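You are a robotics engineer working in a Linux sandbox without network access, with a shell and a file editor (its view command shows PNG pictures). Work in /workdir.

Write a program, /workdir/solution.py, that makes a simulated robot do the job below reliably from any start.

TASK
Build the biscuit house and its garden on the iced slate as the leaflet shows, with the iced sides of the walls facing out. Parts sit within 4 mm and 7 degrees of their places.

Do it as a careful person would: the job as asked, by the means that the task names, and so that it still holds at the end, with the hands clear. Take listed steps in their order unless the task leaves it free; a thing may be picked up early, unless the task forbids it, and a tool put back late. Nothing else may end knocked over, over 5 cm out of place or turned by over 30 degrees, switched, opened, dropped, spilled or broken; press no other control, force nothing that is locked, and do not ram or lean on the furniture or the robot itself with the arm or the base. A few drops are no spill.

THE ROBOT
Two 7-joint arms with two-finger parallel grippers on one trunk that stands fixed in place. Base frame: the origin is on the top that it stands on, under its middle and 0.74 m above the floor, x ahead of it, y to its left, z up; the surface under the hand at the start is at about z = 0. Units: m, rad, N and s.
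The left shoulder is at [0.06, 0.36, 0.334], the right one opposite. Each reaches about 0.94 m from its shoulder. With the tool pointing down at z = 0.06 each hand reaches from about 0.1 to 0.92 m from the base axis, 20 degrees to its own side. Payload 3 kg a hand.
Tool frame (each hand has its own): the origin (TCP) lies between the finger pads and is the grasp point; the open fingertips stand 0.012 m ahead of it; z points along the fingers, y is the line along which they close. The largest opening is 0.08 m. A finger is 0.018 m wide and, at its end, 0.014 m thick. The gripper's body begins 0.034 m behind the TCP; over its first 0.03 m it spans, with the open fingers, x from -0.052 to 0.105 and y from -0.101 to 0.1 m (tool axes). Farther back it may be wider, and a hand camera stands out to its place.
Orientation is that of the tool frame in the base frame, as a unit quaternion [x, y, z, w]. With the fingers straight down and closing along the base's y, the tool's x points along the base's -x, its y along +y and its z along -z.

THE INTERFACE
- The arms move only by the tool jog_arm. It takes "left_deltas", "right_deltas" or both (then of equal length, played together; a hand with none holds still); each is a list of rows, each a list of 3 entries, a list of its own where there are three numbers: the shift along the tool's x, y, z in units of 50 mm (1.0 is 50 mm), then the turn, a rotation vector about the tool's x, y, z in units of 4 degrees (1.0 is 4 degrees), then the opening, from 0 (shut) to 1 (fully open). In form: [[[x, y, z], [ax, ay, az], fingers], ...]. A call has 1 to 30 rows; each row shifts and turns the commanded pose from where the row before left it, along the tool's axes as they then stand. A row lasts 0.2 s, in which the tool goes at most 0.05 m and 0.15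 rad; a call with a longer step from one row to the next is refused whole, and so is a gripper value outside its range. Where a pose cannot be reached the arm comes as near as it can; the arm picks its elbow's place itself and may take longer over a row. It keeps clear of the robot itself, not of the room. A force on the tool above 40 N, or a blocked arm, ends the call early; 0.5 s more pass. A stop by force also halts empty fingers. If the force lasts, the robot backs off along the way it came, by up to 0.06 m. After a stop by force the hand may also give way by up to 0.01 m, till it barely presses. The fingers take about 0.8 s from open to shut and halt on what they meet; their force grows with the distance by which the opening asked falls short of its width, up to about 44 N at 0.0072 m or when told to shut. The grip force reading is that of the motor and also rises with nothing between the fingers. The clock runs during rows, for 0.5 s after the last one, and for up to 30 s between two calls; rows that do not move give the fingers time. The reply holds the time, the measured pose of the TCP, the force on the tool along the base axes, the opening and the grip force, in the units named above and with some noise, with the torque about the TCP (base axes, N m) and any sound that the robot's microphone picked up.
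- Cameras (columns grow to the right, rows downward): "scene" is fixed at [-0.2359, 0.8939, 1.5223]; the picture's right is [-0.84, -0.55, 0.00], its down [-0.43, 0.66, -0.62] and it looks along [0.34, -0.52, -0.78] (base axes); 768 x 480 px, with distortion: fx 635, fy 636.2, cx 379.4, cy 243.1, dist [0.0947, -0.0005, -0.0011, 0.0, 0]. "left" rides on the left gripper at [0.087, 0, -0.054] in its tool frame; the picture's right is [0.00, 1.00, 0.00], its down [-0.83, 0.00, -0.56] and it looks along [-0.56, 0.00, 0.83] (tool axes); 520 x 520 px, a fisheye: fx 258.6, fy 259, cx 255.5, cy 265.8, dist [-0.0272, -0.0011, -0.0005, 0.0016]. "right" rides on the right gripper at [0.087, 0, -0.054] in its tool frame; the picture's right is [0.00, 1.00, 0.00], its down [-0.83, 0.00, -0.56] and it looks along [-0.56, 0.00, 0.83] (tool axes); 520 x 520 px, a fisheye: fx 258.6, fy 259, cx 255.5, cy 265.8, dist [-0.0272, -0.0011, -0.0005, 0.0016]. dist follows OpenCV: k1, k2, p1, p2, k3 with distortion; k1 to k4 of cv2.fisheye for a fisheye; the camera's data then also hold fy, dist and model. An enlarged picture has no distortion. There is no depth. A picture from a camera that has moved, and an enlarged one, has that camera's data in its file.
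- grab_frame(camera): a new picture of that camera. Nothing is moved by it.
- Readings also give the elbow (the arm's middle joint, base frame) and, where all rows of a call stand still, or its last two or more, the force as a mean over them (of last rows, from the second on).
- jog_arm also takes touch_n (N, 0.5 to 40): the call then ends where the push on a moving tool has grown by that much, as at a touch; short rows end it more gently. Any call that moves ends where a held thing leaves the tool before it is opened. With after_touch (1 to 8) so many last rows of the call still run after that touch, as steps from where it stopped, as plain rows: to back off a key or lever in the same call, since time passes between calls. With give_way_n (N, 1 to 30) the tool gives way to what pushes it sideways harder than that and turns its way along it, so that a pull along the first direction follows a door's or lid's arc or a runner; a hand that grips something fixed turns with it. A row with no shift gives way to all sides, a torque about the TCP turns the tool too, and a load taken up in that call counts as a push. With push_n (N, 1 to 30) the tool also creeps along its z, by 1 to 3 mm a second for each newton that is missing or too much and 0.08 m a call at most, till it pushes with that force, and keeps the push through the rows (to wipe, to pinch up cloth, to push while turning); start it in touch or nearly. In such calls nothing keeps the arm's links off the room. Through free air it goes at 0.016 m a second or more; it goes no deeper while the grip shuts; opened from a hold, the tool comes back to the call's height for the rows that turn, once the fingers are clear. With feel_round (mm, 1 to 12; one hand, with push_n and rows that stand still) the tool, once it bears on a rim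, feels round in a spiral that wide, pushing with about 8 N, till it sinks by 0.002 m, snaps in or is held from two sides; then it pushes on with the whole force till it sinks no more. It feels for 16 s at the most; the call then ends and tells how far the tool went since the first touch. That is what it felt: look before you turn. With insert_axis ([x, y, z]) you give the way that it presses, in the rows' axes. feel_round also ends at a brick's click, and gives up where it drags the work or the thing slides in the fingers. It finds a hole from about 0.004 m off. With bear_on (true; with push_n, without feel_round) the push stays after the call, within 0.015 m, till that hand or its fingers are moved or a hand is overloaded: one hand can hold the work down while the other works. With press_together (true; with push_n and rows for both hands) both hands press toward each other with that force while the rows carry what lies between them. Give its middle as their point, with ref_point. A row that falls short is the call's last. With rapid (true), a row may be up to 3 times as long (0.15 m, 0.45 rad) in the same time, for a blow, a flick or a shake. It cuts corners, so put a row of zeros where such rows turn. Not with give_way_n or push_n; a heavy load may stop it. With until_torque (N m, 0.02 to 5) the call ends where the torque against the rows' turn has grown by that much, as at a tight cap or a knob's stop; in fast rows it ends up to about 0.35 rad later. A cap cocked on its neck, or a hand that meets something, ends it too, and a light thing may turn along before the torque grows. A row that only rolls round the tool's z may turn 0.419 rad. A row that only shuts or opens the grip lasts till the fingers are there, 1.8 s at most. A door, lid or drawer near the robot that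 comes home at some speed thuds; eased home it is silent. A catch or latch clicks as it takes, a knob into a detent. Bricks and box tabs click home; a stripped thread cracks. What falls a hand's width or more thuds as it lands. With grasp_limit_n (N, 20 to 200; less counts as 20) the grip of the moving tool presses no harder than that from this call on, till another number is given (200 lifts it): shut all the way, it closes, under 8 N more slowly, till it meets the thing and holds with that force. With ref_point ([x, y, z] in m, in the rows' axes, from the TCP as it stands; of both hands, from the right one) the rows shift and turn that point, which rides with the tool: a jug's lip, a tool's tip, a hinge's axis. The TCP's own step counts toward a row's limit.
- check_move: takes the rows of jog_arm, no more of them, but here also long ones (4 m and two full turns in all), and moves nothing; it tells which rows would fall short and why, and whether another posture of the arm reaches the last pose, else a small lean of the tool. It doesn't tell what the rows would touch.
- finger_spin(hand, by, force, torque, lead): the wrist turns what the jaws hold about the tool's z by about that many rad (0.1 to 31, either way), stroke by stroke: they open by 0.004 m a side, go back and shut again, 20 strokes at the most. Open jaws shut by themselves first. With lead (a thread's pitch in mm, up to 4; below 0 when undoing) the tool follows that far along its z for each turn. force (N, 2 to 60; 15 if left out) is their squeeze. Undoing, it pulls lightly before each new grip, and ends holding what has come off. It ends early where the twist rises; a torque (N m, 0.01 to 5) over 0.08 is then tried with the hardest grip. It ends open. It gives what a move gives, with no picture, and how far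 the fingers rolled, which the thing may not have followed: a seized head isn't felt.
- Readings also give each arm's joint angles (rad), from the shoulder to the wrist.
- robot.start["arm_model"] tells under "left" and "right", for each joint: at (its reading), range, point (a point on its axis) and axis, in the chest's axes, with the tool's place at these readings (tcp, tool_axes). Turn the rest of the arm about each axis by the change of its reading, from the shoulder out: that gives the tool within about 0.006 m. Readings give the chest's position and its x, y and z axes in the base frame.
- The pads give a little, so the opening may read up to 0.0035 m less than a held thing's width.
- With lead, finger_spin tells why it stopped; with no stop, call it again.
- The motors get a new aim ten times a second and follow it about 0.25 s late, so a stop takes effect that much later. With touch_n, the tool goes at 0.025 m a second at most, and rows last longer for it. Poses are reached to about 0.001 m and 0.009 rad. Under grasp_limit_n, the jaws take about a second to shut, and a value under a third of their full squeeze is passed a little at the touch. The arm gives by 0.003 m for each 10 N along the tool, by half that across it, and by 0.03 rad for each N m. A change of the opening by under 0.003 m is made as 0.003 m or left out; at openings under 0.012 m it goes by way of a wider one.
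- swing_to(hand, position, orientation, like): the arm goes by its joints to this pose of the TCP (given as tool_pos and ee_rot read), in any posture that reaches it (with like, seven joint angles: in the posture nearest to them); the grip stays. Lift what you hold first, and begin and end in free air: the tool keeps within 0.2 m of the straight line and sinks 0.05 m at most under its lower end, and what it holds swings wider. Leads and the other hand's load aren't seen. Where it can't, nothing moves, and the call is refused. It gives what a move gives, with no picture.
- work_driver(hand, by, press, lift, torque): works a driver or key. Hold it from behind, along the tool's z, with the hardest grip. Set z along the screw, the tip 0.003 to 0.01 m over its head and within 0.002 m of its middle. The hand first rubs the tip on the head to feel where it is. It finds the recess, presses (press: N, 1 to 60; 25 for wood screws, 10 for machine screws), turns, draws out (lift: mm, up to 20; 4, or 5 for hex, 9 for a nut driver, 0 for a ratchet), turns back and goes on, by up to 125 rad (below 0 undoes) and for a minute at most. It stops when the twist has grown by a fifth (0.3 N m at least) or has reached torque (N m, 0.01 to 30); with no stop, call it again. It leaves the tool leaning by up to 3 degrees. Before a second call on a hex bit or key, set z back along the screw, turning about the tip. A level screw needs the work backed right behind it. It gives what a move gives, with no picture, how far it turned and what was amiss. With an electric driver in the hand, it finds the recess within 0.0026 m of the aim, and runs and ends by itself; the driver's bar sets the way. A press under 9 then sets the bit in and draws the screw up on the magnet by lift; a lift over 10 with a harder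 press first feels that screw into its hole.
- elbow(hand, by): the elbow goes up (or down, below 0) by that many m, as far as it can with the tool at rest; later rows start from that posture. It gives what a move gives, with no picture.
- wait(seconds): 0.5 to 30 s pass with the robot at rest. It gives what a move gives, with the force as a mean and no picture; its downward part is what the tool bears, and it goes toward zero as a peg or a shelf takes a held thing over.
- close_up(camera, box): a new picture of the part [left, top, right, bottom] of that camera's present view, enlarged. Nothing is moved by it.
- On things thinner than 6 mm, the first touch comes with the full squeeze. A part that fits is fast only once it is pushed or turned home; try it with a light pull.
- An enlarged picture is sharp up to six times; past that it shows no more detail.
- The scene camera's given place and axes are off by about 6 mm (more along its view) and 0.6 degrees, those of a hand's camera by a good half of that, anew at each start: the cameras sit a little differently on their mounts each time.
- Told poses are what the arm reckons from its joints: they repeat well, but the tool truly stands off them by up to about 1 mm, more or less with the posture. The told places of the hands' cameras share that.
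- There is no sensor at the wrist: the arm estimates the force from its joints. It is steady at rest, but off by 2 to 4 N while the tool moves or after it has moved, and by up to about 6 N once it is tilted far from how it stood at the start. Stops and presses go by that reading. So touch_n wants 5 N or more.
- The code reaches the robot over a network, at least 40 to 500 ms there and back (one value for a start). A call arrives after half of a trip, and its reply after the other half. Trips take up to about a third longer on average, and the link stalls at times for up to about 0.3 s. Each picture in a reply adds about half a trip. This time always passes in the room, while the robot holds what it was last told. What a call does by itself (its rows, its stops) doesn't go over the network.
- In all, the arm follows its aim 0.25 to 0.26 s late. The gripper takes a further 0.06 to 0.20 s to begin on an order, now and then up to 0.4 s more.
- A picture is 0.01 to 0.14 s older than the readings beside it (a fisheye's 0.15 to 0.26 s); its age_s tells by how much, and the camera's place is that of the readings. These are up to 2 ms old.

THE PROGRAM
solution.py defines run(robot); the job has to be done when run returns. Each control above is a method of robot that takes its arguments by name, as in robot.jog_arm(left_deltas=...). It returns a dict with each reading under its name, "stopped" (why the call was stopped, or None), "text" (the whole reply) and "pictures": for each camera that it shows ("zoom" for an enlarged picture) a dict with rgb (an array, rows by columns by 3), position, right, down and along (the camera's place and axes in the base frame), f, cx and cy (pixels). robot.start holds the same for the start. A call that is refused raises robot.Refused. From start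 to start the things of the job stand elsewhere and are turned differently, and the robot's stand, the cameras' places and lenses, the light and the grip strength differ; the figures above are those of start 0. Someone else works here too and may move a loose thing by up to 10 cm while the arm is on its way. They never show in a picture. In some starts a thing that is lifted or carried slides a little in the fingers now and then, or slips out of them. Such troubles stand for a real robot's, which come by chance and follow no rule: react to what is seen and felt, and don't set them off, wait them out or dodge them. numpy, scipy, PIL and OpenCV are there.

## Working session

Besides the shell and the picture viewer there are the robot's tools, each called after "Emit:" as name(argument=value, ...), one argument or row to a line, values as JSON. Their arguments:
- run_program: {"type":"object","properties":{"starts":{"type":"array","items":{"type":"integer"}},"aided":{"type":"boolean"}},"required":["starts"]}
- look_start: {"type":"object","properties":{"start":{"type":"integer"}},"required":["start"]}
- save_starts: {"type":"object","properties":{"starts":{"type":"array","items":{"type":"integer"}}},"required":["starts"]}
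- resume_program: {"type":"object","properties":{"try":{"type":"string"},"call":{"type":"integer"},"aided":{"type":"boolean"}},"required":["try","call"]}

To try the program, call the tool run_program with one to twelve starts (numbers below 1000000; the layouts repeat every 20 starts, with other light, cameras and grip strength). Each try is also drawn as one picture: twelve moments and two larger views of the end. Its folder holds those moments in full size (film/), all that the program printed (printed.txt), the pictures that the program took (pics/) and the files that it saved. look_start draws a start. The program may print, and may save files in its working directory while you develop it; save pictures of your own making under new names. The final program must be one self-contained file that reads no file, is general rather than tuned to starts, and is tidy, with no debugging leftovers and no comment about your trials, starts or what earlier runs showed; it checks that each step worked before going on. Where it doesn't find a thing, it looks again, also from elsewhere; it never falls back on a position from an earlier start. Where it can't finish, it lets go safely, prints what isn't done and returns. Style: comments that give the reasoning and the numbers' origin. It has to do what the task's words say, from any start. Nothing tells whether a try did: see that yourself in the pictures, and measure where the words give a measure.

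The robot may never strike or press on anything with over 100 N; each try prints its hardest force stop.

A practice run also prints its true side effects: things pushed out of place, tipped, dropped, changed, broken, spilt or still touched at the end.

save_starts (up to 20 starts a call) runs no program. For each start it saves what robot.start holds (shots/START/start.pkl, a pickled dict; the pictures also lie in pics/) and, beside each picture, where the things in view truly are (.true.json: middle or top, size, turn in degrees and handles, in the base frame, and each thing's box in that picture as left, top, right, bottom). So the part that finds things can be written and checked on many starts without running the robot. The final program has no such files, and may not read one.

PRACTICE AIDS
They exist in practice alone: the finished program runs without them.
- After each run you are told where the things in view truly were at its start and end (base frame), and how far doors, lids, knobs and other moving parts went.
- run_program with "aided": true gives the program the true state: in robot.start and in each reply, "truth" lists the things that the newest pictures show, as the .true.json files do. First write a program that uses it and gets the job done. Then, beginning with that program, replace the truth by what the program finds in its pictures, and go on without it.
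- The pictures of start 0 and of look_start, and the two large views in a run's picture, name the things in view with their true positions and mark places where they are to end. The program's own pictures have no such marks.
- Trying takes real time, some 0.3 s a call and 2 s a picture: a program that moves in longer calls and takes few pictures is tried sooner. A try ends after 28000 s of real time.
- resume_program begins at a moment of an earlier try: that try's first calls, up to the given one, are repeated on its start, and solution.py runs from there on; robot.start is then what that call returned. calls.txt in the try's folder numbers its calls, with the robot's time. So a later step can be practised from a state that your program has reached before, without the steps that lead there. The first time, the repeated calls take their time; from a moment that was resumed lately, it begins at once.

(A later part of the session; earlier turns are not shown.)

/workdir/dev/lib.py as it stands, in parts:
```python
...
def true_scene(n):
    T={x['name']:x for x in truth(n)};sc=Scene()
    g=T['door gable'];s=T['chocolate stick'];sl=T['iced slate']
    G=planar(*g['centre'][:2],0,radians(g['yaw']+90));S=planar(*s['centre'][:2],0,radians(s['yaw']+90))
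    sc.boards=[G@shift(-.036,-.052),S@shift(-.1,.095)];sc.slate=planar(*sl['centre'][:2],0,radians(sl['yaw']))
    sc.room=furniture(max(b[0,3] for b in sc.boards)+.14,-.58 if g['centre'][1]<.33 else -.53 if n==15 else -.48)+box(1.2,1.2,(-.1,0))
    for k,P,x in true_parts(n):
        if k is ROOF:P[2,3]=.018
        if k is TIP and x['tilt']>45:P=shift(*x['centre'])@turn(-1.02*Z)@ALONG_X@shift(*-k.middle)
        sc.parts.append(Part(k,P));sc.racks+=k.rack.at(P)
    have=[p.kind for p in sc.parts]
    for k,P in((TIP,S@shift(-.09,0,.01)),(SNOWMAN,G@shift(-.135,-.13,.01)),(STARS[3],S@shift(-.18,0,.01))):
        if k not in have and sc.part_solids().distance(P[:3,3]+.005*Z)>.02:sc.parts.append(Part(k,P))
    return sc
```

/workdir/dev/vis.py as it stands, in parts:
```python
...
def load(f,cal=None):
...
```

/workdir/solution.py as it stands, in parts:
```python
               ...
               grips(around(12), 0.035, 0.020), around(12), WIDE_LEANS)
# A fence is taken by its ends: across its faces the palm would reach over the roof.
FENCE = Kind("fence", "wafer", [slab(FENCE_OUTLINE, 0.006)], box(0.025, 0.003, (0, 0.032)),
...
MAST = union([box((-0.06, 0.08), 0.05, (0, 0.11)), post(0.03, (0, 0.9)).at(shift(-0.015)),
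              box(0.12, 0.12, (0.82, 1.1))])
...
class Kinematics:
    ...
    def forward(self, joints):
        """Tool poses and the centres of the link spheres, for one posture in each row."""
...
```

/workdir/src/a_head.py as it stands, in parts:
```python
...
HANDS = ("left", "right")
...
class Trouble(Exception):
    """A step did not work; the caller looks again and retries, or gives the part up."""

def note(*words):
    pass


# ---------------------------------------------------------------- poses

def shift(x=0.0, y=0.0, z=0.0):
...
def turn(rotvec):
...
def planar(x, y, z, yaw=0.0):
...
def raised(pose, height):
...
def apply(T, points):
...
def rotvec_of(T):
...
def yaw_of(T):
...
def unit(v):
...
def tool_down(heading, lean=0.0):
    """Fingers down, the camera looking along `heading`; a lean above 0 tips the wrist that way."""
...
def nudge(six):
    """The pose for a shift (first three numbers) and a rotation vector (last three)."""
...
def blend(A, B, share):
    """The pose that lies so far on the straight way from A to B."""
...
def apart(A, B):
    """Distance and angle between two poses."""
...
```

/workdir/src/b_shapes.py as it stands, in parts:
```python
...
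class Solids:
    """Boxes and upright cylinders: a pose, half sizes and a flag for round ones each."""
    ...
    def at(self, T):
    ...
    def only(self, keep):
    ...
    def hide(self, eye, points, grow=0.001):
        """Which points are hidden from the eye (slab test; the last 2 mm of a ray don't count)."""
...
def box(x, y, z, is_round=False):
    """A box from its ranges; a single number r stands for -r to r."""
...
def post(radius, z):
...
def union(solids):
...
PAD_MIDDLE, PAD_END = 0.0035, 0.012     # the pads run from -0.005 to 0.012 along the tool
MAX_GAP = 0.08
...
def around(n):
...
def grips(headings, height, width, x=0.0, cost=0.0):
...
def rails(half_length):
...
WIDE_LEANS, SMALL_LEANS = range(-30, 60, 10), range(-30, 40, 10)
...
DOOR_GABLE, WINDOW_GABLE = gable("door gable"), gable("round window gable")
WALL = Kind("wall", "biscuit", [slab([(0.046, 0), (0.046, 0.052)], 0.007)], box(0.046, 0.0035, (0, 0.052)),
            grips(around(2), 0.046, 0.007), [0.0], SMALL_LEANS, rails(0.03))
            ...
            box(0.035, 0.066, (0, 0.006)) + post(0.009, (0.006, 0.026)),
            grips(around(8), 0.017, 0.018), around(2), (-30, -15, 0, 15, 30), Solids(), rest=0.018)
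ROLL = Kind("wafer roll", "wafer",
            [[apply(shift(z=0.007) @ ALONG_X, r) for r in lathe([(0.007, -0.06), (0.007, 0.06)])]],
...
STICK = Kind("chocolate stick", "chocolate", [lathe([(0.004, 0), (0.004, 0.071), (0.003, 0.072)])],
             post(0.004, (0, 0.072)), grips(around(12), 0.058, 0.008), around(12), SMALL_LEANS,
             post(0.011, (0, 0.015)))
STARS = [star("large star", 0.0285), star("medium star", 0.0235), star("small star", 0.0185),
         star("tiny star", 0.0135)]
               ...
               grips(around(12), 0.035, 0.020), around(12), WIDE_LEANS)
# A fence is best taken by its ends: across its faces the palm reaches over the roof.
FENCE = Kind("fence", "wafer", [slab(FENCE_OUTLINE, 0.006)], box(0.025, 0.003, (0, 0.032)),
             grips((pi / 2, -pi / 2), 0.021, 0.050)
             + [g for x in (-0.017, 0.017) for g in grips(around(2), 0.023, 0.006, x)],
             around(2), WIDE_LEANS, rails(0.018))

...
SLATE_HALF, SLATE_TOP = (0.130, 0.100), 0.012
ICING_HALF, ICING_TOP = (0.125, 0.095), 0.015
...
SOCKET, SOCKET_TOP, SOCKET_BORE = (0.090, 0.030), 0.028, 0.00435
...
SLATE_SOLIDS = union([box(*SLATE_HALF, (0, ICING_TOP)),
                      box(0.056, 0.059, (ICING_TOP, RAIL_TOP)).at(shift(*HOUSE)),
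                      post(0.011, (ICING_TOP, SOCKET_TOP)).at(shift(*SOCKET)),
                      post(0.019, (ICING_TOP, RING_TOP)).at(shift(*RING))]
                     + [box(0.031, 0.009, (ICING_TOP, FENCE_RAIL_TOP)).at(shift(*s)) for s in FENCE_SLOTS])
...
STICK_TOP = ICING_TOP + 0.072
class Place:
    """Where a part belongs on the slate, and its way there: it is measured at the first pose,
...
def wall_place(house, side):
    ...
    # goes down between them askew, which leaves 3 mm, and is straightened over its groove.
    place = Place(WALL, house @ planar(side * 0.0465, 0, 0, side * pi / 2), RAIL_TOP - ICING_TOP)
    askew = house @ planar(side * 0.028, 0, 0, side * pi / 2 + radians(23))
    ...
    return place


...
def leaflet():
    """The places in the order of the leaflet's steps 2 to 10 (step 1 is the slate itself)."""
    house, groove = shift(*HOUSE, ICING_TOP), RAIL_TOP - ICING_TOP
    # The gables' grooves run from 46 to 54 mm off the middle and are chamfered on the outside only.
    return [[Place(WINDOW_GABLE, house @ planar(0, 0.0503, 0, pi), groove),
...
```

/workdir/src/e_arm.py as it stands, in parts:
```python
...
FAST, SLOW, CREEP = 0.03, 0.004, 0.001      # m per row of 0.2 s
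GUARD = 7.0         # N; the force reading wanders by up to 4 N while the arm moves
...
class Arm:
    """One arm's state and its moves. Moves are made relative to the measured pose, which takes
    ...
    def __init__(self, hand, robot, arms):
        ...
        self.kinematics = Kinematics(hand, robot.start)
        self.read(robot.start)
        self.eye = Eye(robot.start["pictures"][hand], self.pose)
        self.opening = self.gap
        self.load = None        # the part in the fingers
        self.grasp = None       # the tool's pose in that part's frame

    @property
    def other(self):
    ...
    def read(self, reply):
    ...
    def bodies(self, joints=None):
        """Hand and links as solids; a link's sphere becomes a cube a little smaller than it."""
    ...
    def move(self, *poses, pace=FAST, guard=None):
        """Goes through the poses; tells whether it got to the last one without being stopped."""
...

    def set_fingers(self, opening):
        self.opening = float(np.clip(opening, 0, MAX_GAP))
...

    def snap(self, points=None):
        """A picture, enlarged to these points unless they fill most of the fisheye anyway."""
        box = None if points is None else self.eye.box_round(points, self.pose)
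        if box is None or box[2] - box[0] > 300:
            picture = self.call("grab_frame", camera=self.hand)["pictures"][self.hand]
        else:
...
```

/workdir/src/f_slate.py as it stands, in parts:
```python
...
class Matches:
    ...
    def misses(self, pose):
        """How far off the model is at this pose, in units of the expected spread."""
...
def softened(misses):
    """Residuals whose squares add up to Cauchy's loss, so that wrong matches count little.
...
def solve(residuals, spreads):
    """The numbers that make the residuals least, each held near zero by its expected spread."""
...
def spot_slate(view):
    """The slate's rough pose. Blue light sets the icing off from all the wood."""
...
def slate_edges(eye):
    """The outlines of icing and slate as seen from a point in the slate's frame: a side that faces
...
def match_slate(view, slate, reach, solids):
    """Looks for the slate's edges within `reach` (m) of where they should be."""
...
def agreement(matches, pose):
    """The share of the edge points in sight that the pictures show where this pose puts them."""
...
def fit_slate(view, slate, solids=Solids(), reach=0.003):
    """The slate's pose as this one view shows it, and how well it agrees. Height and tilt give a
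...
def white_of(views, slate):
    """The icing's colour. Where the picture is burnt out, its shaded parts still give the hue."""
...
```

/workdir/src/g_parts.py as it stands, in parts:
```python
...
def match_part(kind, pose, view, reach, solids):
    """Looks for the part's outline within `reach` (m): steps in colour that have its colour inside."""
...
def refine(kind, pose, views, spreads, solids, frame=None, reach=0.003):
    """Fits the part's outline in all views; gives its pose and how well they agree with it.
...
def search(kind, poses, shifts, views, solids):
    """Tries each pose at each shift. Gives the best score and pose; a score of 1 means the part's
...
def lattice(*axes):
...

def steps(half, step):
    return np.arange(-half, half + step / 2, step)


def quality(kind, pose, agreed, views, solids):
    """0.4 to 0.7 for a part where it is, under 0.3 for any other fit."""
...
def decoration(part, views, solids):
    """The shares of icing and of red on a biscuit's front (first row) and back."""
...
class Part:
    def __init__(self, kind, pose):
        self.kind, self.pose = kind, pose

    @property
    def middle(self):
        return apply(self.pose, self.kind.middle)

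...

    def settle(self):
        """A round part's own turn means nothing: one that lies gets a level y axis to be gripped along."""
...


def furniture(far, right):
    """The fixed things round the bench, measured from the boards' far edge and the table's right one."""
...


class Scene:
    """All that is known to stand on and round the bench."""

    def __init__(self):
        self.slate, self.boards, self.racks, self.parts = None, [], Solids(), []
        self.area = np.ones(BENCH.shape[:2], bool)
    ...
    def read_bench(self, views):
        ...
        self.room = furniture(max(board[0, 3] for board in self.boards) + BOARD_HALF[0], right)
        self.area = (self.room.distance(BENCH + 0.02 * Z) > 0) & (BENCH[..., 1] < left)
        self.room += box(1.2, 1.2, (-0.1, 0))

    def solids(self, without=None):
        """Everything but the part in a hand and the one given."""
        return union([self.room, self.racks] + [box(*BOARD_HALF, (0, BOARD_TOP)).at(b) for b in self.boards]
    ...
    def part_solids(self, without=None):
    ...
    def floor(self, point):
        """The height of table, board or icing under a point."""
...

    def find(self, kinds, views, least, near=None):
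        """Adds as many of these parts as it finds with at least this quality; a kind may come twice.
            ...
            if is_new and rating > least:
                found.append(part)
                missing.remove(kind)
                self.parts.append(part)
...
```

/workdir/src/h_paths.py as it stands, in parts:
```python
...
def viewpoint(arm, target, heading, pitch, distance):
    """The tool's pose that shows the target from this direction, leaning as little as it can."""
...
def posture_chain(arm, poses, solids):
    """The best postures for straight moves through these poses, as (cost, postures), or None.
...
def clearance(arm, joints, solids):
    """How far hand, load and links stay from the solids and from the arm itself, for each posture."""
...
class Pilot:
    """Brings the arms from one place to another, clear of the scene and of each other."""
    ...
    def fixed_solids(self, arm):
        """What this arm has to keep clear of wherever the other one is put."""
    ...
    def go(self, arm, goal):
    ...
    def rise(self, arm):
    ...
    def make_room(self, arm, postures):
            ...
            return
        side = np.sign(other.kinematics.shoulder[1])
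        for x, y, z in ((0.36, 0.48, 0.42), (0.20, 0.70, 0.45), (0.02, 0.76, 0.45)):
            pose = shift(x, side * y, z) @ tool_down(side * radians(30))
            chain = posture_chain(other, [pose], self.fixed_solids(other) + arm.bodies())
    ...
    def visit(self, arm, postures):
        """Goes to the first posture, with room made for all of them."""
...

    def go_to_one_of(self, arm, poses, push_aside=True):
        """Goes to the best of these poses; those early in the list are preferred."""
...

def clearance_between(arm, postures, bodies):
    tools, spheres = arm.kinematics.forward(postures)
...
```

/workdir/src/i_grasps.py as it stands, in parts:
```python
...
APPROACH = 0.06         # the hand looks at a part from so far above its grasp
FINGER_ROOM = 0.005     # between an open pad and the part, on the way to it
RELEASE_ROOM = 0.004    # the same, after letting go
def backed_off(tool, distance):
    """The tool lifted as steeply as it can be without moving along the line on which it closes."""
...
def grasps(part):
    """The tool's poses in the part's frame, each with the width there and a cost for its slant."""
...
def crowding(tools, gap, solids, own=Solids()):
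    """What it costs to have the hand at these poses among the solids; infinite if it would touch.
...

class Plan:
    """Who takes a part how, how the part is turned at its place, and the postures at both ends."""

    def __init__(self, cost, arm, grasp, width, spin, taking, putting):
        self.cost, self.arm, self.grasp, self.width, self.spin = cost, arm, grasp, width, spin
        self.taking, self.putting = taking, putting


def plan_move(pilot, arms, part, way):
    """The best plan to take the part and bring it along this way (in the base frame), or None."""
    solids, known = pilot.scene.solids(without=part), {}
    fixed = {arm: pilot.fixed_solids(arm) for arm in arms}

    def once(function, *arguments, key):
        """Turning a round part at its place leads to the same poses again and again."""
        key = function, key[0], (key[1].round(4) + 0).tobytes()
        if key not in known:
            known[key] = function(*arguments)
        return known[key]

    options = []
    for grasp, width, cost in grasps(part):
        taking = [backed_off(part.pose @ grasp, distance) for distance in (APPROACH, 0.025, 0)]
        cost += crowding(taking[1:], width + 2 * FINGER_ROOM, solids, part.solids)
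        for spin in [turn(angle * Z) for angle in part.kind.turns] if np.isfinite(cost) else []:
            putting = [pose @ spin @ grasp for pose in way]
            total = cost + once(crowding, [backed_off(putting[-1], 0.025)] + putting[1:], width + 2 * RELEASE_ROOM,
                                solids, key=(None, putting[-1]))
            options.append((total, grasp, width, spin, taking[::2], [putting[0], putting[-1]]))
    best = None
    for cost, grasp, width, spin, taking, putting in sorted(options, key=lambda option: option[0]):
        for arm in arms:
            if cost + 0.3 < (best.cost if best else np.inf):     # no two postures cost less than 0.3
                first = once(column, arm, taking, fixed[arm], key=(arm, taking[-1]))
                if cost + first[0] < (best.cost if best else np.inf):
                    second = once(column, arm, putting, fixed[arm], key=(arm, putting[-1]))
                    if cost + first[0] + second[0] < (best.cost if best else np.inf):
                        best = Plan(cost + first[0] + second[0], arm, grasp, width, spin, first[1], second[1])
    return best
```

```bash
cd /workdir && python - <<'E'
s=open('src/b_shapes.py').read()
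s=s.replace('''# A fence is best taken by its ends: across its faces the palm reaches over the roof.''','''# A fence is taken by its ends: across its faces the palm would reach over the roof.''')
s=s.replace("grips((pi / 2, -pi / 2), 0.021, 0.050)\n             + [g for x in (-0.017, 0.017) for g in grips(around(2), 0.023, 0.006, x)],\n             around(2), WIDE_LEANS, rails(0.018))","grips((pi / 2, -pi / 2), 0.0235, 0.050), around(2), range(-35, 40, 5), rails(0.018))")
s=s.replace("(-30, -15, 0, 15, 30), Solids(), rest=0.018)","(-30, -15, 0, 15, 30),\n            box(0.035, 0.066, (-0.008, 0)), rest=0.018)")
s=s.replace("0.0503","0.0507").replace("side * 0.0465, 0, 0","side * 0.0470, 0, 0")
s=s.replace("    # The gables' grooves run from 46 to 54 mm off the middle and are chamfered on the outside only.","    # The grooves are 8 mm wide and chamfered on the outside only, so the aim is 0.5 mm that way.")
open('src/b_shapes.py','w').write(s)

s=open('src/g_parts.py').read()
a=s.index('    def settle(self)');b=s.index('def furniture')
s=s[:a]+'''    def rest_at(self, pose):
        """Takes a measured pose. A tilt of a few degrees is noise or play in a rack. A round
        part's own turn means nothing: one that lies gets a level y axis, to be gripped along it."""
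        self.pose = pose
        if self.is_upright:
            self.pose = planar(*self.middle, yaw_of(pose)) @ shift(*-self.kind.middle)
        elif self.kind.is_round:
            self.pose = pose @ turn(math.atan2(pose[2, 1], pose[2, 0]) * Z)


'''+s[b:]
s=s.replace('''        self.kind, self.pose = kind, pose

    @property
    def middle''','''        self.kind, self.pose = kind, pose
        self.place = None       # set once it sits in its place on the slate

    @property
    def middle''')
s=s.replace('''    def solids(self, without=None):
        """Everything''','''    def set_slate(self, pose):
        """What is built moves with the slate."""
        for part in self.parts:
            if part.place:
                part.pose = pose @ inv(self.slate) @ part.pose
        self.slate = pose

    def solids(self, without=None):
        """Everything''')
s=s.replace('''                found.append(part)
''','''                part.rest_at(pose)
                found.append(part)
''')
s=s.replace("        self.area = (self.room.distance(BENCH + 0.02 * Z) > 0) & (BENCH[..., 1] < left)\n","        self.area = ((self.room + self.robot_feet).distance(BENCH + 0.02 * Z) > 0) & (BENCH[..., 1] < left)\n")
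s=s.replace('''    def __init__(self):
        self.slate, self.boards''','''    def __init__(self, arms):
        self.robot_feet = MAST + union(post(0.075, (0, 0.1)).at(shift(*arm.kinematics.shoulder[:2])) for arm in arms)
        self.slate, self.boards''')
open('src/g_parts.py','w').write(s)

s=open('src/h_paths.py').read()
a=s.index('    def go_to_one_of');b=s.index('def clearance_between')
s=s[:a]+'''    def go_to_one_of(self, arm, choices, keep_clear=None):
        """Goes to the best of these (cost, pose) pairs. The other arm makes room, unless the
        room that it needs is given."""
        solids, options = self.fixed_solids(arm) + (keep_clear or Solids()), []
        for cost, pose in sorted(choices, key=lambda choice: choice[0]):
            if len(options) > 1 and options[0][0] < cost + 0.1:
                break
            chain = posture_chain(arm, [pose], solids)
            if chain and clearance(arm, chain[1], solids)[0] > 0.04:
                options = sorted(options + [(cost + chain[0], chain[1])], key=lambda option: option[0])
        return any(self.go(arm, postures[0]) if keep_clear else self.visit(arm, postures)
                   for _, postures in options[:4])


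'''+s[b:]
open('src/h_paths.py','w').write(s)

s=open('src/e_arm.py').read()
s=s.replace('''    def set_fingers(''','''    def rest(self):
        """After a swing the arm still creeps by up to 1 mm for half a second."""
        self.call("wait", seconds=0.5)

    def set_fingers(''')
s=s.replace("box[2] - box[0] > 300","box[2] - box[0] > 360")
open('src/e_arm.py','w').write(s)

s=open('src/i_grasps.py').read()
a=s.index('def plan_move')
s=s[:a]+'''def plan_move(pilot, arms, part, way):
    """The best plan to take the part and bring it along this way (in the base frame), or None.
    For a part that is in a hand already, only the putting down is planned."""
    solids, known = pilot.scene.solids(without=part), {}
    fixed = {arm: pilot.fixed_solids(arm) for arm in arms}
    holders = [arm for arm in arms if arm.load is part]

    def once(function, *arguments, key):
        """Turning a round part at its place leads to the same poses again and again."""
        key = function, key[0], (key[1].round(4) + 0).tobytes()
        if key not in known:
            known[key] = function(*arguments)
        return known[key]

    options = []
    for grasp, width, cost in [(arm.grasp, arm.gap, 0.0) for arm in holders] or grasps(part):
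        taking = [backed_off(part.pose @ grasp, distance) for distance in (APPROACH, 0.025, 0)]
        cost += 0 if holders else crowding(taking[1:], width + 2 * FINGER_ROOM, solids, part.solids)
        for spin in [turn(angle * Z) for angle in part.kind.turns] if np.isfinite(cost) else []:
            putting = [pose @ spin @ grasp for pose in way]
            total = cost + once(crowding, [backed_off(putting[-1], 0.025)] + putting[1:], width + 2 * RELEASE_ROOM,
                                solids, key=(None, putting[-1]))
            options.append((total, grasp, width, taking[::2], [putting[0], putting[-1]]))
    best = Plan(np.inf)
    for cost, grasp, width, taking, putting in sorted(options, key=lambda option: option[0]):
        for arm in holders or arms:
            if cost + 0.2 < best.cost:      # two postures hardly ever cost less than 0.2
                first = (0.0, None) if holders else once(column, arm, taking, fixed[arm], key=(arm, taking[-1]))
                if cost + first[0] < best.cost:
                    second = once(column, arm, putting, fixed[arm], key=(arm, putting[-1]))
                    if cost + first[0] + second[0] < best.cost:
                        best = Plan(cost + first[0] + second[0], arm, grasp, width, first[1], second[1])
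    return best if best.arm else None
'''
a=s.index('class Plan');b=s.index('def plan_move')
s=s[:a]+'''class Plan:
    """Which arm takes a part how, and its postures, from the top down, at both ends of the move."""

    def __init__(self, cost, arm=None, grasp=None, width=None, taking=None, putting=None):
        self.cost, self.arm, self.grasp, self.width = cost, arm, grasp, width
        self.taking, self.putting = taking, putting


'''+s[b:]
open('src/i_grasps.py','w').write(s)
s=open('dev/lib.py').read()
s=s.replace("sc=Scene()","sc=Scene([])")
open('dev/lib.py','w').write(s)
E
cat > src/j_looking.py <<'E'

# ---------------------------------------------------------------- looking

SLATE_CORNERS = lattice([-SLATE_HALF[0], SLATE_HALF[0]], [-SLATE_HALF[1], SLATE_HALF[1]], [0, ICING_TOP])
# The directions from which the left hand surveys its half of the bench; the right one mirrors them:
# target x and y, heading and pitch in degrees, distance.
OVERVIEW = (0.33, 0.0, -30, 78, 0.42)
BENCH_VIEWS = [(0.42, 0.27, 0, 58, 0.34), (0.36, 0.30, 90, 68, 0.36), (0.28, 0.40, -175, 72, 0.36),
               (0.38, 0.38, -80, 72, 0.36)]
GOOD_FIT, POOR_FIT = 0.33, 0.2      # see quality()
# What to expect of the slate in a view, given another one: each posture has its own error.
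BETWEEN_POSTURES = [0.0008, 0.0008, 0.0005, radians(0.1), radians(0.1), radians(0.2)]
# The pads fix a part along the line on which they close; it may slide and swivel between them.
IN_THE_FINGERS = [0.003, 0.0008, 0.002, 0.025, 0.1, 0.04]


def disc(middle, radius):
    return middle + radius * np.array([X, Y, -X, -Y])


def fit_held(kind, pose, pads, own, watched, slate, solids):
    """Fits a held part and the slate together, in the holding hand's view and the other one's.
    `slate` is as the other hand sees it. Gives the poses of both as the holding arm reckons, and
    how well the views agree with the part's."""
    spreads = np.array(BETWEEN_POSTURES + IN_THE_FINGERS)
    if kind in STARS:
        spreads[-1] = 0.15
    in_pads, numbers = inv(pads) @ pose, 0 * spreads

    def poses(numbers):
        S, P = slate @ nudge(numbers[:6]), pads @ nudge(numbers[6:]) @ in_pads
        return S, P, slate @ inv(S) @ P

    for reach in (0.003, 0.0015, 0.001, 0.0007):
        S, P, seen = poses(numbers)
        matches = [match_slate(own, S, reach, solids + kind.solids.at(P)), match_part(kind, P, own, reach, solids),
                   match_part(kind, seen, watched, reach, solids)]
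        numbers = solve(lambda u: np.concatenate([softened(m.misses(T)) for m, T in zip(matches, poses(u))]), spreads)
    S, P, seen = poses(numbers)
    note("  held", [(len(m.points), int(m.expected), round(agreement([m], T), 2)) for m, T in zip(matches, (S, P, seen))],
         (numbers * np.array([1000] * 3 + [57.3] * 3 + [1000] * 3 + [57.3] * 3)).round(1).tolist())
    return S, P, (agreement(matches[1:2], P) + agreement(matches[2:], seen)) / 2


class Lookout:
    """Takes the pictures that tell where things are, and keeps the scene up to date."""

    def __init__(self, arms, pilot):
        self.arms, self.pilot, self.scene = arms, pilot, pilot.scene

    def aim(self, arm, target, heading, pitch, distance):
        """Brings the camera to see the target from about this direction (in degrees)."""
        choices = [(abs(turned) / 60 + steeper / 12 + 12 * farther,
                    viewpoint(arm, target, radians(heading + turned), radians(pitch + steeper), distance + farther))
                   for turned in (0, 15, -15, 30, -30, 60, -60) for steeper in (0, 8, 16) for farther in (0, 0.05)]
        arm.open_wide()
        if not self.pilot.go_to_one_of(arm, choices):
            return False
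        arm.rest()
        return True

    def overview(self, arm):
        x, y, heading, pitch, distance = OVERVIEW
        if not self.aim(arm, np.array([x, y, 0]), heading * arm.side, pitch, distance):
            raise Trouble("the %s hand can't get over the bench" % arm.hand)
        return arm.snap()

    def bench_views(self, arm, turned=0):
        views = []
        for x, y, heading, pitch, distance in BENCH_VIEWS:
            target = np.array([x, y * arm.side, 0])
            if self.aim(arm, target, (heading + turned) * arm.side, pitch, distance):
                views += [arm.snap(), arm.snap(disc(target, 0.17))]
        return views

    def calibrate(self, arm):
        """Calibrates the arm's camera on the slate; gives its views of the bench. Where the
        close views don't agree, the slate was moved in between, and it starts anew."""
        for _ in range(3):
            wide = self.overview(arm)
            slate = spot_slate(wide)
            close = [arm.snap(disc(slate[:3, 3], 0.15)) for heading in (-130, -40, 50)
                     if self.aim(arm, slate[:3, 3], heading * arm.side, 76, 0.33)]
            views = [wide] + self.bench_views(arm)
            slate = calibrate(arm.eye, close + views[:1] + views[1::2], slate)
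            agreed = [agreement([match_slate(view, slate, 0.0015, Solids())], slate) for view in close]
            note("calibrated", arm.hand, np.round(agreed, 2), slate[:3, 3].round(4), round(math.degrees(yaw_of(slate)), 2))
            if len(agreed) > 1 and min(agreed) > 0.4:
                arm.eye.white, self.scene.slate = white_of(close, slate), slate
                return views
        raise Trouble("the slate was not found")

    def survey(self, wanted, views=None):
        """Finds the boards and these kinds of parts anew, looking from other sides for what it misses."""
        scene = self.scene
        scene.parts = [part for part in scene.parts if part.place]
        views = views or [view for arm in self.arms if not arm.load for view in self.bench_views(arm)]
        scene.read_bench(views)
        # Until their icing has been looked at, the two gables are alike.
        missing, found = [DOOR_GABLE if kind is WINDOW_GABLE else kind for kind in wanted], []
        for least, turned in ((GOOD_FIT, None), (0.8 * GOOD_FIT, None), (0.8 * GOOD_FIT, 45), (POOR_FIT, None)):
            if missing and turned:
                views = views + [view for arm in self.arms if not arm.load for view in self.bench_views(arm, turned)]
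            for part in scene.find(missing, views, least) if missing else []:
                missing.remove(part.kind)
                found.append(part)
        redness = {part: self.face_out(part, views) for part in found if part.kind in (DOOR_GABLE, WALL)}
        gables = sorted((part for part in redness if part.kind is DOOR_GABLE), key=redness.get)
        if WINDOW_GABLE in wanted and gables and (DOOR_GABLE not in wanted or redness[gables[0]] < 0.05):
            gables[0].kind = WINDOW_GABLE

    def face_out(self, part, views):
        """Turns a biscuit's frame so that the icing is on its -y side; gives the share of red there."""
        solids = self.scene.part_solids(part)
        shares = decoration(part, views, solids)
        for side in (1, -1):
            arm = self.free_arm(part.middle)
            if np.ptp(shares.sum(1)) < 0.04 and self.aim(arm, part.middle, math.degrees(yaw_of(part.pose)) + 90 * side,
                                                         50, 0.26):
                views = views + [arm.snap(disc(part.middle, 0.08))]
                shares = decoration(part, views, solids)
        note("icing", part.kind.name, shares.round(2).tolist())
        if shares[1].sum() > shares[0].sum():
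            part.pose = part.pose @ turn(pi * Z)
        return shares[:, 1].max()

    def free_arm(self, point):
        return min((arm for arm in self.arms if not arm.load), key=lambda arm: -arm.side * point[1])

    def confirm(self, arm, part):
        """Measures a part from just above its grasp; tells whether it is still there."""
        kind = part.kind
        view = arm.snap(apply(part.pose, kind.mesh.points))
        solids = self.scene.part_solids(part) + kind.rack.at(part.pose)
        turns = np.radians([0] if kind.is_round else [0, -15, 15, 30] if kind in STARS else [0, -3, 3])
        pose = search(kind, [part.pose @ turn(a * Z) for a in turns],
                      lattice(steps(0.004, 0.002), steps(0.004, 0.002), [0]), [view], solids)[1]
        tilt = 0.02 if part.is_upright else 0.1
        pose, agreed = refine(kind, pose, [view], [0.002, 0.002, 0.0005, tilt, tilt, 0.1], solids)
        rating = quality(kind, pose, agreed, [view], solids)
        note(" confirm", kind.name, round(rating, 2), round(agreed, 2), show(inv(part.pose) @ pose))
        keep("confirm", kind, pose, [view], solids)
        if rating > POOR_FIT:
            part.rest_at(pose)
        return rating > POOR_FIT

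    def post_watcher(self, arm, goal, postures):
        """Brings the other hand's camera to where it sees a part at its goal, and the slate,
        from another side than the holding hand's camera does."""
        watcher, target = arm.other, goal.middle
        tool = arm.kinematics.forward(postures[-1])[0][0]
        own_sight = unit(target - (tool @ arm.eye.mount)[:3, 3])
        hiding = self.scene.part_solids() + arm.bodies(postures[-1]) + MAST
        skin = apply(goal.pose, goal.kind.skin)
        rim = apply(self.scene.slate, slate_edges(Z)[0][::8])
        choices = []
        for heading, pitch, distance in itertools.product(around(18), (30, 40, 52), (0.32, 0.40)):
            pose = viewpoint(watcher, target, heading, radians(pitch), distance)
            camera = (pose @ watcher.eye.mount)[:3, 3]
            across = norm(np.cross(own_sight, unit(target - camera)))
            seen = (1 - hiding.hide(camera, skin).mean()) * (1 - hiding.hide(camera, rim).mean())
            choices.append((5 * (1 - seen * across) + 3 * distance + pitch / 100, pose))
        watcher.open_wide()
        if not self.pilot.go_to_one_of(watcher, choices, union(arm.bodies(joints) for joints in postures)):
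            raise Trouble("the %s hand finds no place to watch from" % watcher.hand)
        watcher.rest()

    def both_views(self, arm, part):
        """The hand's own view and the watcher's, with the slate as the watcher sees it."""
        scene = self.scene
        watched = arm.other.snap(np.r_[apply(scene.slate, SLATE_CORNERS), apply(part.pose, part.kind.skin)])
        slate, agreed = fit_slate(watched, scene.slate, scene.part_solids(part) + part.solids)
        note("  slate", round(agreed, 2), show(inv(scene.slate) @ slate))
        if agreed < 0.35:
            raise Trouble("the slate is not where it was")
        return arm.snap(), watched, slate

    def gauge(self, arm):
        """Measures where the part sits in the fingers, and where the slate is as this arm reckons.
        Gives both views, brought into line with that."""
        part, kind = arm.load, arm.load.kind
        part.pose, pads = arm.pose @ inv(arm.grasp), arm.pose @ shift(z=PAD_MIDDLE)
        own, watched, seen_slate = self.both_views(arm, part)
        solids = self.scene.part_solids() + SLATE_SOLIDS.at(seen_slate).only(slice(1, None))
        slate, pose, agreed = fit_held(kind, part.pose, pads, own, watched, seen_slate, solids)
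        if agreed < 0.6:
            # It may have slid, swivelled between the pads or, as a star, turned round its axis.
            poses = [pads @ turn(radians(a) * Y) @ inv(pads) @ part.pose @ turn(radians(b) * Z)
                     for a in range(-30, 31, 6) for b in ((-15, 0, 15, 30) if kind in STARS else (0,))]
            shifts = lattice(steps(0.009, 0.003), [0], np.arange(-0.006, 0.016, 0.003)) @ pads[:3, :3].T
            guess = search(kind, poses, shifts, [own, watched], solids)[1]
            slate, pose, agreed = max((slate, pose, agreed), fit_held(kind, guess, pads, own, watched, seen_slate, solids),
                                      key=lambda fit: fit[2])
        watched.told = slate @ inv(seen_slate) @ watched.told
        keep("gauge", kind, pose, [own, watched], solids)
        self.scene.set_slate(slate)
        if agreed > 0.3:
            part.pose, arm.grasp = pose, inv(pose) @ arm.pose
        return [own, watched]

    def remeasure(self, part, views, solids):
        """Fits a part that stands on the slate again; tells whether it is there."""
        pose, agreed = refine(part.kind, part.pose, views, [0.002, 0.002, 0.002, 0.04, 0.04, 0.08], solids)
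        rating = quality(part.kind, pose, agreed, views, solids)
        note(" remeasure", part.kind.name, round(rating, 2), round(agreed, 2), show(inv(part.pose) @ pose))
        keep("remeasure", part.kind, pose, views, solids)
        if agreed > 0.3:
            part.pose = pose
        return agreed > 0.3

    def inspect(self, arm, part):
        """Measures a part that this hand has just let go of; tells whether it is there."""
        own, watched, slate = self.both_views(arm, part)
        watched.told = self.scene.slate @ inv(slate) @ watched.told
        return self.remeasure(part, [own, watched],
                              self.scene.part_solids(part) + SLATE_SOLIDS.at(self.scene.slate).only(slice(1, None)))
E
cat > src/k_building.py <<'E'

# ---------------------------------------------------------------- building

TOLERANCE = 0.0032, radians(5.5)    # the task's 4 mm and 7 degrees, less what measuring may be off by
SEATED = 0.002, radians(3.5)        # a part is let go only this near the end of its way
# After a jam the aim is varied by about half the play of a groove, along the slate's axes.
RETRIES = [(0, 0), (0, 0), (0.0007, 0.0007), (-0.0007, -0.0007), (0.0007, -0.0007), (-0.0007, 0.0007)]


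def deviation(kind, pose, goal):
    """How far a part's middle is from where it should be, and by what angle it is turned from that."""
    length = norm(apply(pose, kind.middle) - apply(goal, kind.middle))
    if kind.is_round:
        return length, math.acos(min(1.0, pose[:3, 2] @ goal[:3, 2]))
    return length, min(apart(pose, goal @ turn(angle * Z))[1] for angle in kind.turns)


def is_within(errors, limits):
    return all(error < limit for error, limit in zip(errors, limits))


class Builder:
    def __init__(self, robot):
        by_hand = {}
        for hand in HANDS:
            by_hand[hand] = Arm(hand, robot, by_hand)
        self.arms = list(by_hand.values())
        self.scene = Scene(self.arms)
        self.pilot = Pilot(self.scene)
        self.lookout = Lookout(self.arms, self.pilot)
        self.steps = leaflet()

    def open_places(self):
        return [place for step in self.steps for place in step if not place.part]

    def build(self):
        views = [view for arm in self.arms for view in self.lookout.calibrate(arm)]
        self.lookout.survey([place.kind for place in self.open_places()], views)
        while self.open_places():
            self.fill(self.open_places()[0])

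    def plan(self, part, place):
        return plan_move(self.pilot, self.arms, part, [self.scene.slate @ pose for pose in place.way])

    def fill(self, place):
        """Brings a part to this place, looking and trying again where a step fails."""
        for _ in range(6):
            try:
                parts = [part for part in self.scene.parts if part.kind is place.kind and not part.place]
                if not parts:
                    raise Trouble("no %s was found" % place.kind.name)
                plans = [(plan, part) for part in parts if (plan := self.plan(part, place))]
                if not plans:
                    self.stage(parts[0], place)
                    continue
                plan, part = min(plans, key=lambda choice: choice[0].cost)
                note("PLAN", part.kind.name, plan.arm.hand, round(plan.cost, 2), show(plan.grasp))
                if self.take(plan, part):
                    self.put(plan, place)
                    self.check(plan.arm, part, place)
                    return
            except Trouble as trouble:
                print("Trouble with the %s: %s." % (place.kind.name, trouble))
                note("TROUBLE", trouble)
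                self.recover()
        raise Trouble("the %s could not be put in its place" % place.kind.name)

    def recover(self):
        for arm in self.arms:
            if arm.load:
                raise Trouble("still holding")
        self.lookout.survey([place.kind for place in self.open_places()])

    def stage(self, part, place):
        """Moves a part that no one grasp can bring to its place to a free spot from which one can."""
        scene, kind, start = self.scene, part.kind, part.pose
        lowest = apply(start, kind.mesh.points)[:, 2].min()
        stances_ = [np.eye(4)] + [turn(a * Z) @ shift(*-start[:3, 3]) @ raised(start, start[2, 3] - lowest)
                                  for a in around(6) if kind.is_round and not part.is_upright]
        for spot, stance in itertools.product(scene.free_spots(part)[:4], stances_):
            stop = Place(kind, inv(scene.slate) @ shift(*spot) @ stance, 0.003, 0.001)
            plan = self.plan(part, stop)
            part.rest_at(scene.slate @ stop.pose)
            leads_on, part.pose = plan and self.plan(part, place), start
            if leads_on:
                note("STAGE", kind.name, plan.arm.hand, round(plan.cost, 2), spot, show(plan.grasp))
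                if self.take(plan, part):
                    self.put(plan, stop)
                    part.rest_at(part.pose)
                return
        raise Trouble("no grasp suits it")

    def take(self, plan, part):
        """Takes the part and lifts it. Gives False if it lies so differently that the plan is void."""
        arm, planned = plan.arm, part.pose
        if not self.pilot.visit(arm, plan.taking):
            raise Trouble("the way to it is blocked")
        top = arm.pose
        arm.opening = plan.width + 2 * FINGER_ROOM
        arm.move(backed_off(part.pose @ plan.grasp, APPROACH))
        if not self.lookout.confirm(arm, part):
            raise Trouble("it is no longer where it was seen")
        tool = part.pose @ plan.grasp
        if not is_within(apart(tool, planned @ plan.grasp), (0.006, radians(6))) \
                or np.isinf(crowding([tool], arm.opening - 0.002, self.scene.solids(without=part), part.solids)):
            return False
        arm.move(backed_off(tool, 0.025))
        arm.settle(backed_off(tool, 0.025), 0.0006)
        if not arm.move(tool, pace=SLOW, guard=GUARD) and apart(arm.pose, tool)[0] > 0.002:
            arm.move(backed_off(arm.pose, APPROACH))
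            raise Trouble("the hand met something on its way down")
        arm.set_fingers(0)
        note(" grip", round(arm.gap, 4), plan.width, show(inv(tool) @ arm.pose))
        if not 0.8 * plan.width - 0.003 < arm.gap < plan.width + 0.004:
            self.let_go(arm, plan.width + 2 * FINGER_ROOM)
            raise Trouble("the fingers closed to %.0f mm" % (1000 * arm.gap))
        arm.load, arm.grasp, arm.held_gap = part, inv(part.pose) @ arm.pose, arm.gap
        self.scene.parts.remove(part)
        arm.move(raised(arm.pose, 0.02), pace=SLOW)
        self.feel(arm)
        arm.move(raised(arm.pose, top[2, 3] - arm.pose[2, 3]))
        self.feel(arm)
        return True

    def feel(self, arm):
        """Fingers that have closed further than a turned star would let them have lost their part."""
        if arm.gap < 0.5 * arm.held_gap:
            arm.load = None
            raise Trouble("it slipped out of the fingers")

    def let_go(self, arm, opening):
        arm.set_fingers(max(opening, 0.016))
        arm.load = None
        arm.move(backed_off(arm.pose, 0.025), pace=SLOW)
        arm.move(backed_off(arm.pose, APPROACH - 0.025))

    def put(self, plan, place):
        """Carries the part to its place, lowers it along the place's way and lets it go there."""
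        arm, part, scene = plan.arm, plan.arm.load, self.scene
        kind = part.kind
        planned = arm.kinematics.forward(plan.putting[-1])[0][0]

        def tool_at(pose):
            return min((scene.slate @ pose @ turn(angle * Z) @ arm.grasp for angle in kind.turns),
                       key=lambda tool: apart(tool, planned)[1])

        if not self.pilot.visit(arm, plan.putting):
            raise Trouble("the way to its place is blocked")
        self.feel(arm)
        self.lookout.post_watcher(arm, Part(kind, scene.slate @ place.pose), plan.putting)
        self.feel(arm)
        self.lookout.gauge(arm)
        *upper, hover, mouth, end = place.way
        arm.move(backed_off(tool_at(place.way[0]), 0.015))
        for pose in upper:
            arm.move(tool_at(pose), pace=SLOW, guard=GUARD)
        for offset in RETRIES:
            for _ in range(3):
                arm.move(tool_at(hover), pace=SLOW, guard=GUARD)
                self.feel(arm)
                views = self.lookout.gauge(arm)
                if is_within(apart(arm.pose, tool_at(hover)), (0.002, radians(2))):
                    break
            aim = shift(*offset) @ self.stick_offset(place, views)
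            arm.move(tool_at(aim @ mouth), pace=SLOW, guard=GUARD)
            arm.settle(tool_at(aim @ mouth))
            arm.move(tool_at(aim @ blend(mouth, end, min(1, 0.010 / apart(mouth, end)[0]))), tool_at(end),
                     pace=CREEP, guard=GUARD)
            self.feel(arm)
            self.lookout.gauge(arm)
            errors = deviation(kind, part.pose, scene.slate @ end)
            note(" seated", kind.name, show(inv(scene.slate @ end) @ part.pose), np.round(errors, 4))
            if is_within(errors, SEATED):
                part.pose = raised(part.pose, (place.pose - end)[2, 3])
                scene.parts.append(part)
                return self.let_go(arm, arm.gap + 2 * RELEASE_ROOM + 0.002)
            arm.move(raised(arm.pose, mouth[2, 3] - (inv(scene.slate) @ part.pose)[2, 3]), pace=SLOW)
        raise Trouble("it does not go into its place")

    def stick_offset(self, place, views):
        """For a part of the tree: how far the stick's top leans off the socket, in the slate's frame."""
        sticks = [part for part in self.scene.parts if part.place and part.kind is STICK]
        if not sticks or norm(place.pose[:2, 3] - SOCKET) > 0.001:
            return np.eye(4)
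        stick, holder = sticks[0], next(arm for arm in self.arms if arm.load)
        solids = self.scene.part_solids(stick) + holder.load.solids + SLATE_SOLIDS.at(self.scene.slate)
        upright = self.scene.slate @ stick.place.pose
        pose, agreed = refine(STICK, upright, views, [0.0003, 0.0003, 0.0003, 0.03, 0.03, 1e-6], solids,
                              frame=upright @ shift(z=0.006), reach=0.004)
        keep("stick", STICK, pose, views, solids)
        top = apply(inv(upright) @ pose, (STICK_TOP - ICING_TOP) * Z)
        note(" stick", round(agreed, 2), (1000 * top).round(1))
        return shift(*top[:2])

    def check(self, arm, part, place):
        if not self.lookout.inspect(arm, part):
            raise Trouble("it did not stay in its place")
        errors = deviation(part.kind, part.pose, self.scene.slate @ place.pose)
        note(" DONE", part.kind.name, show(inv(self.scene.slate @ place.pose) @ part.pose), np.round(errors, 4))
        place.part, part.place = part, place

    def finish(self):
        for arm in self.arms:
            self.pilot.rise(arm)


def run(robot):
    builder = Builder(robot)
    try:
        builder.build()
    except Trouble as trouble:
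        print("Stopped: %s." % trouble)
    builder.finish()
    if builder.open_places():
        print("Not done: " + ", ".join(place.kind.name for place in builder.open_places()))
E
python - <<'E'
s=open('/workdir/src/e_arm.py').read()
s=s.replace("        self.read(robot.start)\n","        self.side = np.sign(self.kinematics.shoulder[1])\n        self.read(robot.start)\n")
s=s.replace("        self.grasp = None       # the tool's pose in that part's frame\n","        self.grasp = None       # the tool's pose in that part's frame\n        self.held_gap = None    # what the fingers read when they took it\n")
s=s.replace('''    def snap(''','''    def open_wide(self):
        """Takes the fingers out of the middle of the camera's picture."""
        if self.opening < MAX_GAP:
            self.set_fingers(MAX_GAP)

    def snap(''')
open('/workdir/src/e_arm.py','w').write(s)
s=open('/workdir/src/h_paths.py').read()
s=s.replace("        side = np.sign(other.kinematics.shoulder[1])\n","").replace("shift(x, side * y, z) @ tool_down(side * radians(30))","shift(x, other.side * y, z) @ tool_down(other.side * radians(30))")
open('/workdir/src/h_paths.py','w').write(s)
s=open('/workdir/src/g_parts.py').read()
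s=s.replace('''    def find(self, kinds''','''    def free_spots(self, part):
        """Level spots on the bench with the most room round them, where both hands work at ease."""
        solids, spots = self.solids(without=part), []
        for point in lattice(np.arange(0.27, 0.47, 0.02), np.arange(-0.42, 0.43, 0.02), [0.0]):
            floors = {self.floor(p) for p in disc(point, part.kind.radius + 0.015)}
            point[2] = max(floors)
            things = solids.only(solids.poses[:, 2, 3] + solids.halves[:, 2] > point[2] + 0.002)
            low, high = things.distance(point + np.outer([0.004, 0.06], Z))
            if len(floors) == 1 and point[2] < ICING_TOP and low > part.kind.radius + 0.015:
                spots.append((min(low, 0.07) + min(high, 0.15), tuple(point)))
        best = []
        for _, point in sorted(spots, reverse=True):
            if all(math.dist(point, other) > 0.07 for other in best):
                best.append(point)
        return best

    def find(self, kinds''')
s=s.replace('''def steps(half, step):''','''def disc(middle, radius):
    return middle + radius * np.array([X, Y, -X, -Y])


def steps(half, step):''')
open('/workdir/src/g_parts.py','w').write(s)
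s=open('/workdir/src/j_looking.py').read()
s=s.replace('''def disc(middle, radius):
    return middle + radius * np.array([X, Y, -X, -Y])


''','')
open('/workdir/src/j_looking.py','w').write(s)
s=open('/workdir/src/a_head.py').read()
s=s.replace('''def note(*words):
    pass
''','''def note(*words):
    pass


keep = show = note
''')
open('/workdir/src/a_head.py','w').write(s)
E
cat > dev/hooks.py <<'E'


# ---- development hooks
import pickle,time,traceback,os
np.set_printoptions(precision=4,suppress=True,linewidth=200)
LOG=open('log.txt','w');CALLS=[0];T0=time.time();KEPT=[0]
os.makedirs('k',exist_ok=True)
def note(*w): print('%4d'%CALLS[0],*w,file=LOG,flush=True)
def show(T): return '['+' '.join('%.1f'%v for v in np.r_[T[:3,3]*1000,np.degrees(rotvec_of(T))])+']'
def freeze(v): return {k:x for k,x in v.__dict__.items() if k not in('open_pixels','colour_odds')}|{'lens':v.lens.__dict__,'eye':{k:x for k,x in v.eye.__dict__.items() if k!='lens'},'robot_bodies':v.robot_bodies.__dict__,'rgb':cv2.imencode('.png',v.rgb)[1]}
def keep(tag,kind,pose,views,solids):
    pickle.dump((tag,kind.name,pose,[freeze(v) for v in views],solids.__dict__),open('k/%04d_%s_%s.pkl'%(CALLS[0],tag,kind.name.replace(' ','')),'wb'))
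_call=Arm.call
def call(self,control,**a):
    CALLS[0]+=1
    r=_call(self,control,**a)
    if r.get('stopped'): note('   STOP',control,self.hand,r['stopped'],'F',r.get(self.hand+'_ft_force'),'gap',self.gap)
    t=r['text'].lower()
    if 'sound' in t or 'thud' in t or 'click' in t or 'crack' in t: note('   SOUND',r['text'][-300:].replace('\n',' | '))
    return r
Arm.call=call
_read=Scene.read_bench
def read_bench(self,views):
    keep('survey',WALL,self.slate,views,self.part_solids());_read(self,views)
Scene.read_bench=read_bench
_run=run
def run(robot):
    try:_run(robot)
    except Exception: note(traceback.format_exc());print(traceback.format_exc()[-600:])
    note('END real',round(time.time()-T0),'cpu',round(time.process_time()))
E
cat > dev/mk.sh <<'E'
cd /workdir && cat src/*.py dev/hooks.py $1 > solution.py && python -c "import ast;ast.parse(open('solution.py').read())" && python -m pyflakes solution.py 2>/dev/null | grep -v redefinition | head
E
sh dev/mk.sh; python -c "
import sys;sys.path.insert(0,'dev')
from lib import *
print([ (p.kind.name,len(p.way)) for s in leaflet() for p in s])
sc=true_scene(11);t=time.time();print(sc.free_spots(sc.parts[0]),time.time()-t)"
```

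```text
[('round window gable', 3), ('door gable', 3), ('wall', 4), ('wall', 4), ('roof', 3), ('roof', 3), ('wafer roll', 3), ('chocolate stick', 3), ('large star', 3), ('medium star', 3), ('small star', 3), ('tiny star', 3), ('meringue tip', 3), ('fence', 3), ('fence', 3), ('snowman', 3)]
[] 0.08419394493103027
```

Emit:
run_program(
  starts=[3],
)

```text
start 3: the program ran to its end; ended at 520 s after 350 calls; force stops 0; side effects: house roof is still touched; picture: runs/011_start3/film.png
truly, at the start (base frame, m): iced slate middle [0.344, 0.045, 0.014], turned -92.0 degrees; door gable middle [0.393, 0.395, 0.054], turned -92.0 degrees; biscuit wall middle [0.388, 0.267, 0.036], turned -92.0 degrees; biscuit roof middle [0.42, -0.165, 0.031], turned -90.0 degrees; biscuit fence middle [0.324, 0.434, 0.026], turned -92.0 degrees; round window gable middle [0.458, 0.393, 0.054], turned -92.0 degrees; biscuit wall middle [0.453, 0.264, 0.036], turned -92.0 degrees; biscuit roof middle [0.42, -0.26, 0.031], turned -90.0 degrees; biscuit fence middle [0.321, 0.354, 0.026], turned -92.0 degrees; wafer roll middle [0.256, 0.394, 0.024], turned -2.0 degrees; sugar snowman middle [0.35, 0.31, 0.034], turned -4.0 degrees; chocolate stick middle [0.46, -0.345, 0.046], turned -90.0 degrees; large star biscuit middle [0.281, -0.138, 0.016], turned -73.0 degrees; medium star biscuit middle [0.28, -0.293, 0.016], turned -90.0 degrees; small star biscuit middle [0.28, -0.232, 0.016], turned -90.0 degrees; tiny star biscuit middle [0.26, -0.351, 0.016], turned -147.0 degrees
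truly, at the end (base frame, m): iced slate middle [0.344, 0.045, 0.014], turned -92.0 degrees; door gable middle [0.322, 0.088, 0.06], turned -93.0 degrees; biscuit wall middle [0.37, 0.04, 0.042], turned -2.0 degrees; biscuit roof middle [0.373, 0.135, 0.233], turned 88.0 degrees; biscuit fence middle [0.324, 0.434, 0.026], turned -92.0 degrees; round window gable middle [0.422, 0.083, 0.06], turned 88.0 degrees; biscuit wall middle [0.374, 0.133, 0.042], turned 178.0 degrees; biscuit roof middle [0.373, 0.046, 0.094], turned 88.0 degrees; biscuit fence middle [0.321, 0.354, 0.026], turned -92.0 degrees; wafer roll middle [0.256, 0.393, 0.024], turned -2.0 degrees; sugar snowman middle [0.35, 0.31, 0.034], turned -4.0 degrees; chocolate stick middle [0.46, -0.345, 0.046], turned -90.0 degrees; large star biscuit middle [0.281, -0.138, 0.016], turned -73.0 degrees; medium star biscuit middle [0.28, -0.293, 0.016], turned -90.0 degrees; tiny star biscuit middle [0.26, -0.351, 0.016], turned -147.0 degrees; wall board middle [0.355, 0.345, 0.011], turned -92.0 degrees
Trouble with the roof: the left hand finds no place to watch from.
Stopped: still holding.
Not done: roof, wafer roll, chocolate stick, large star, medium star, small star, tiny star, meringue tip, fence, fence, snowman
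```

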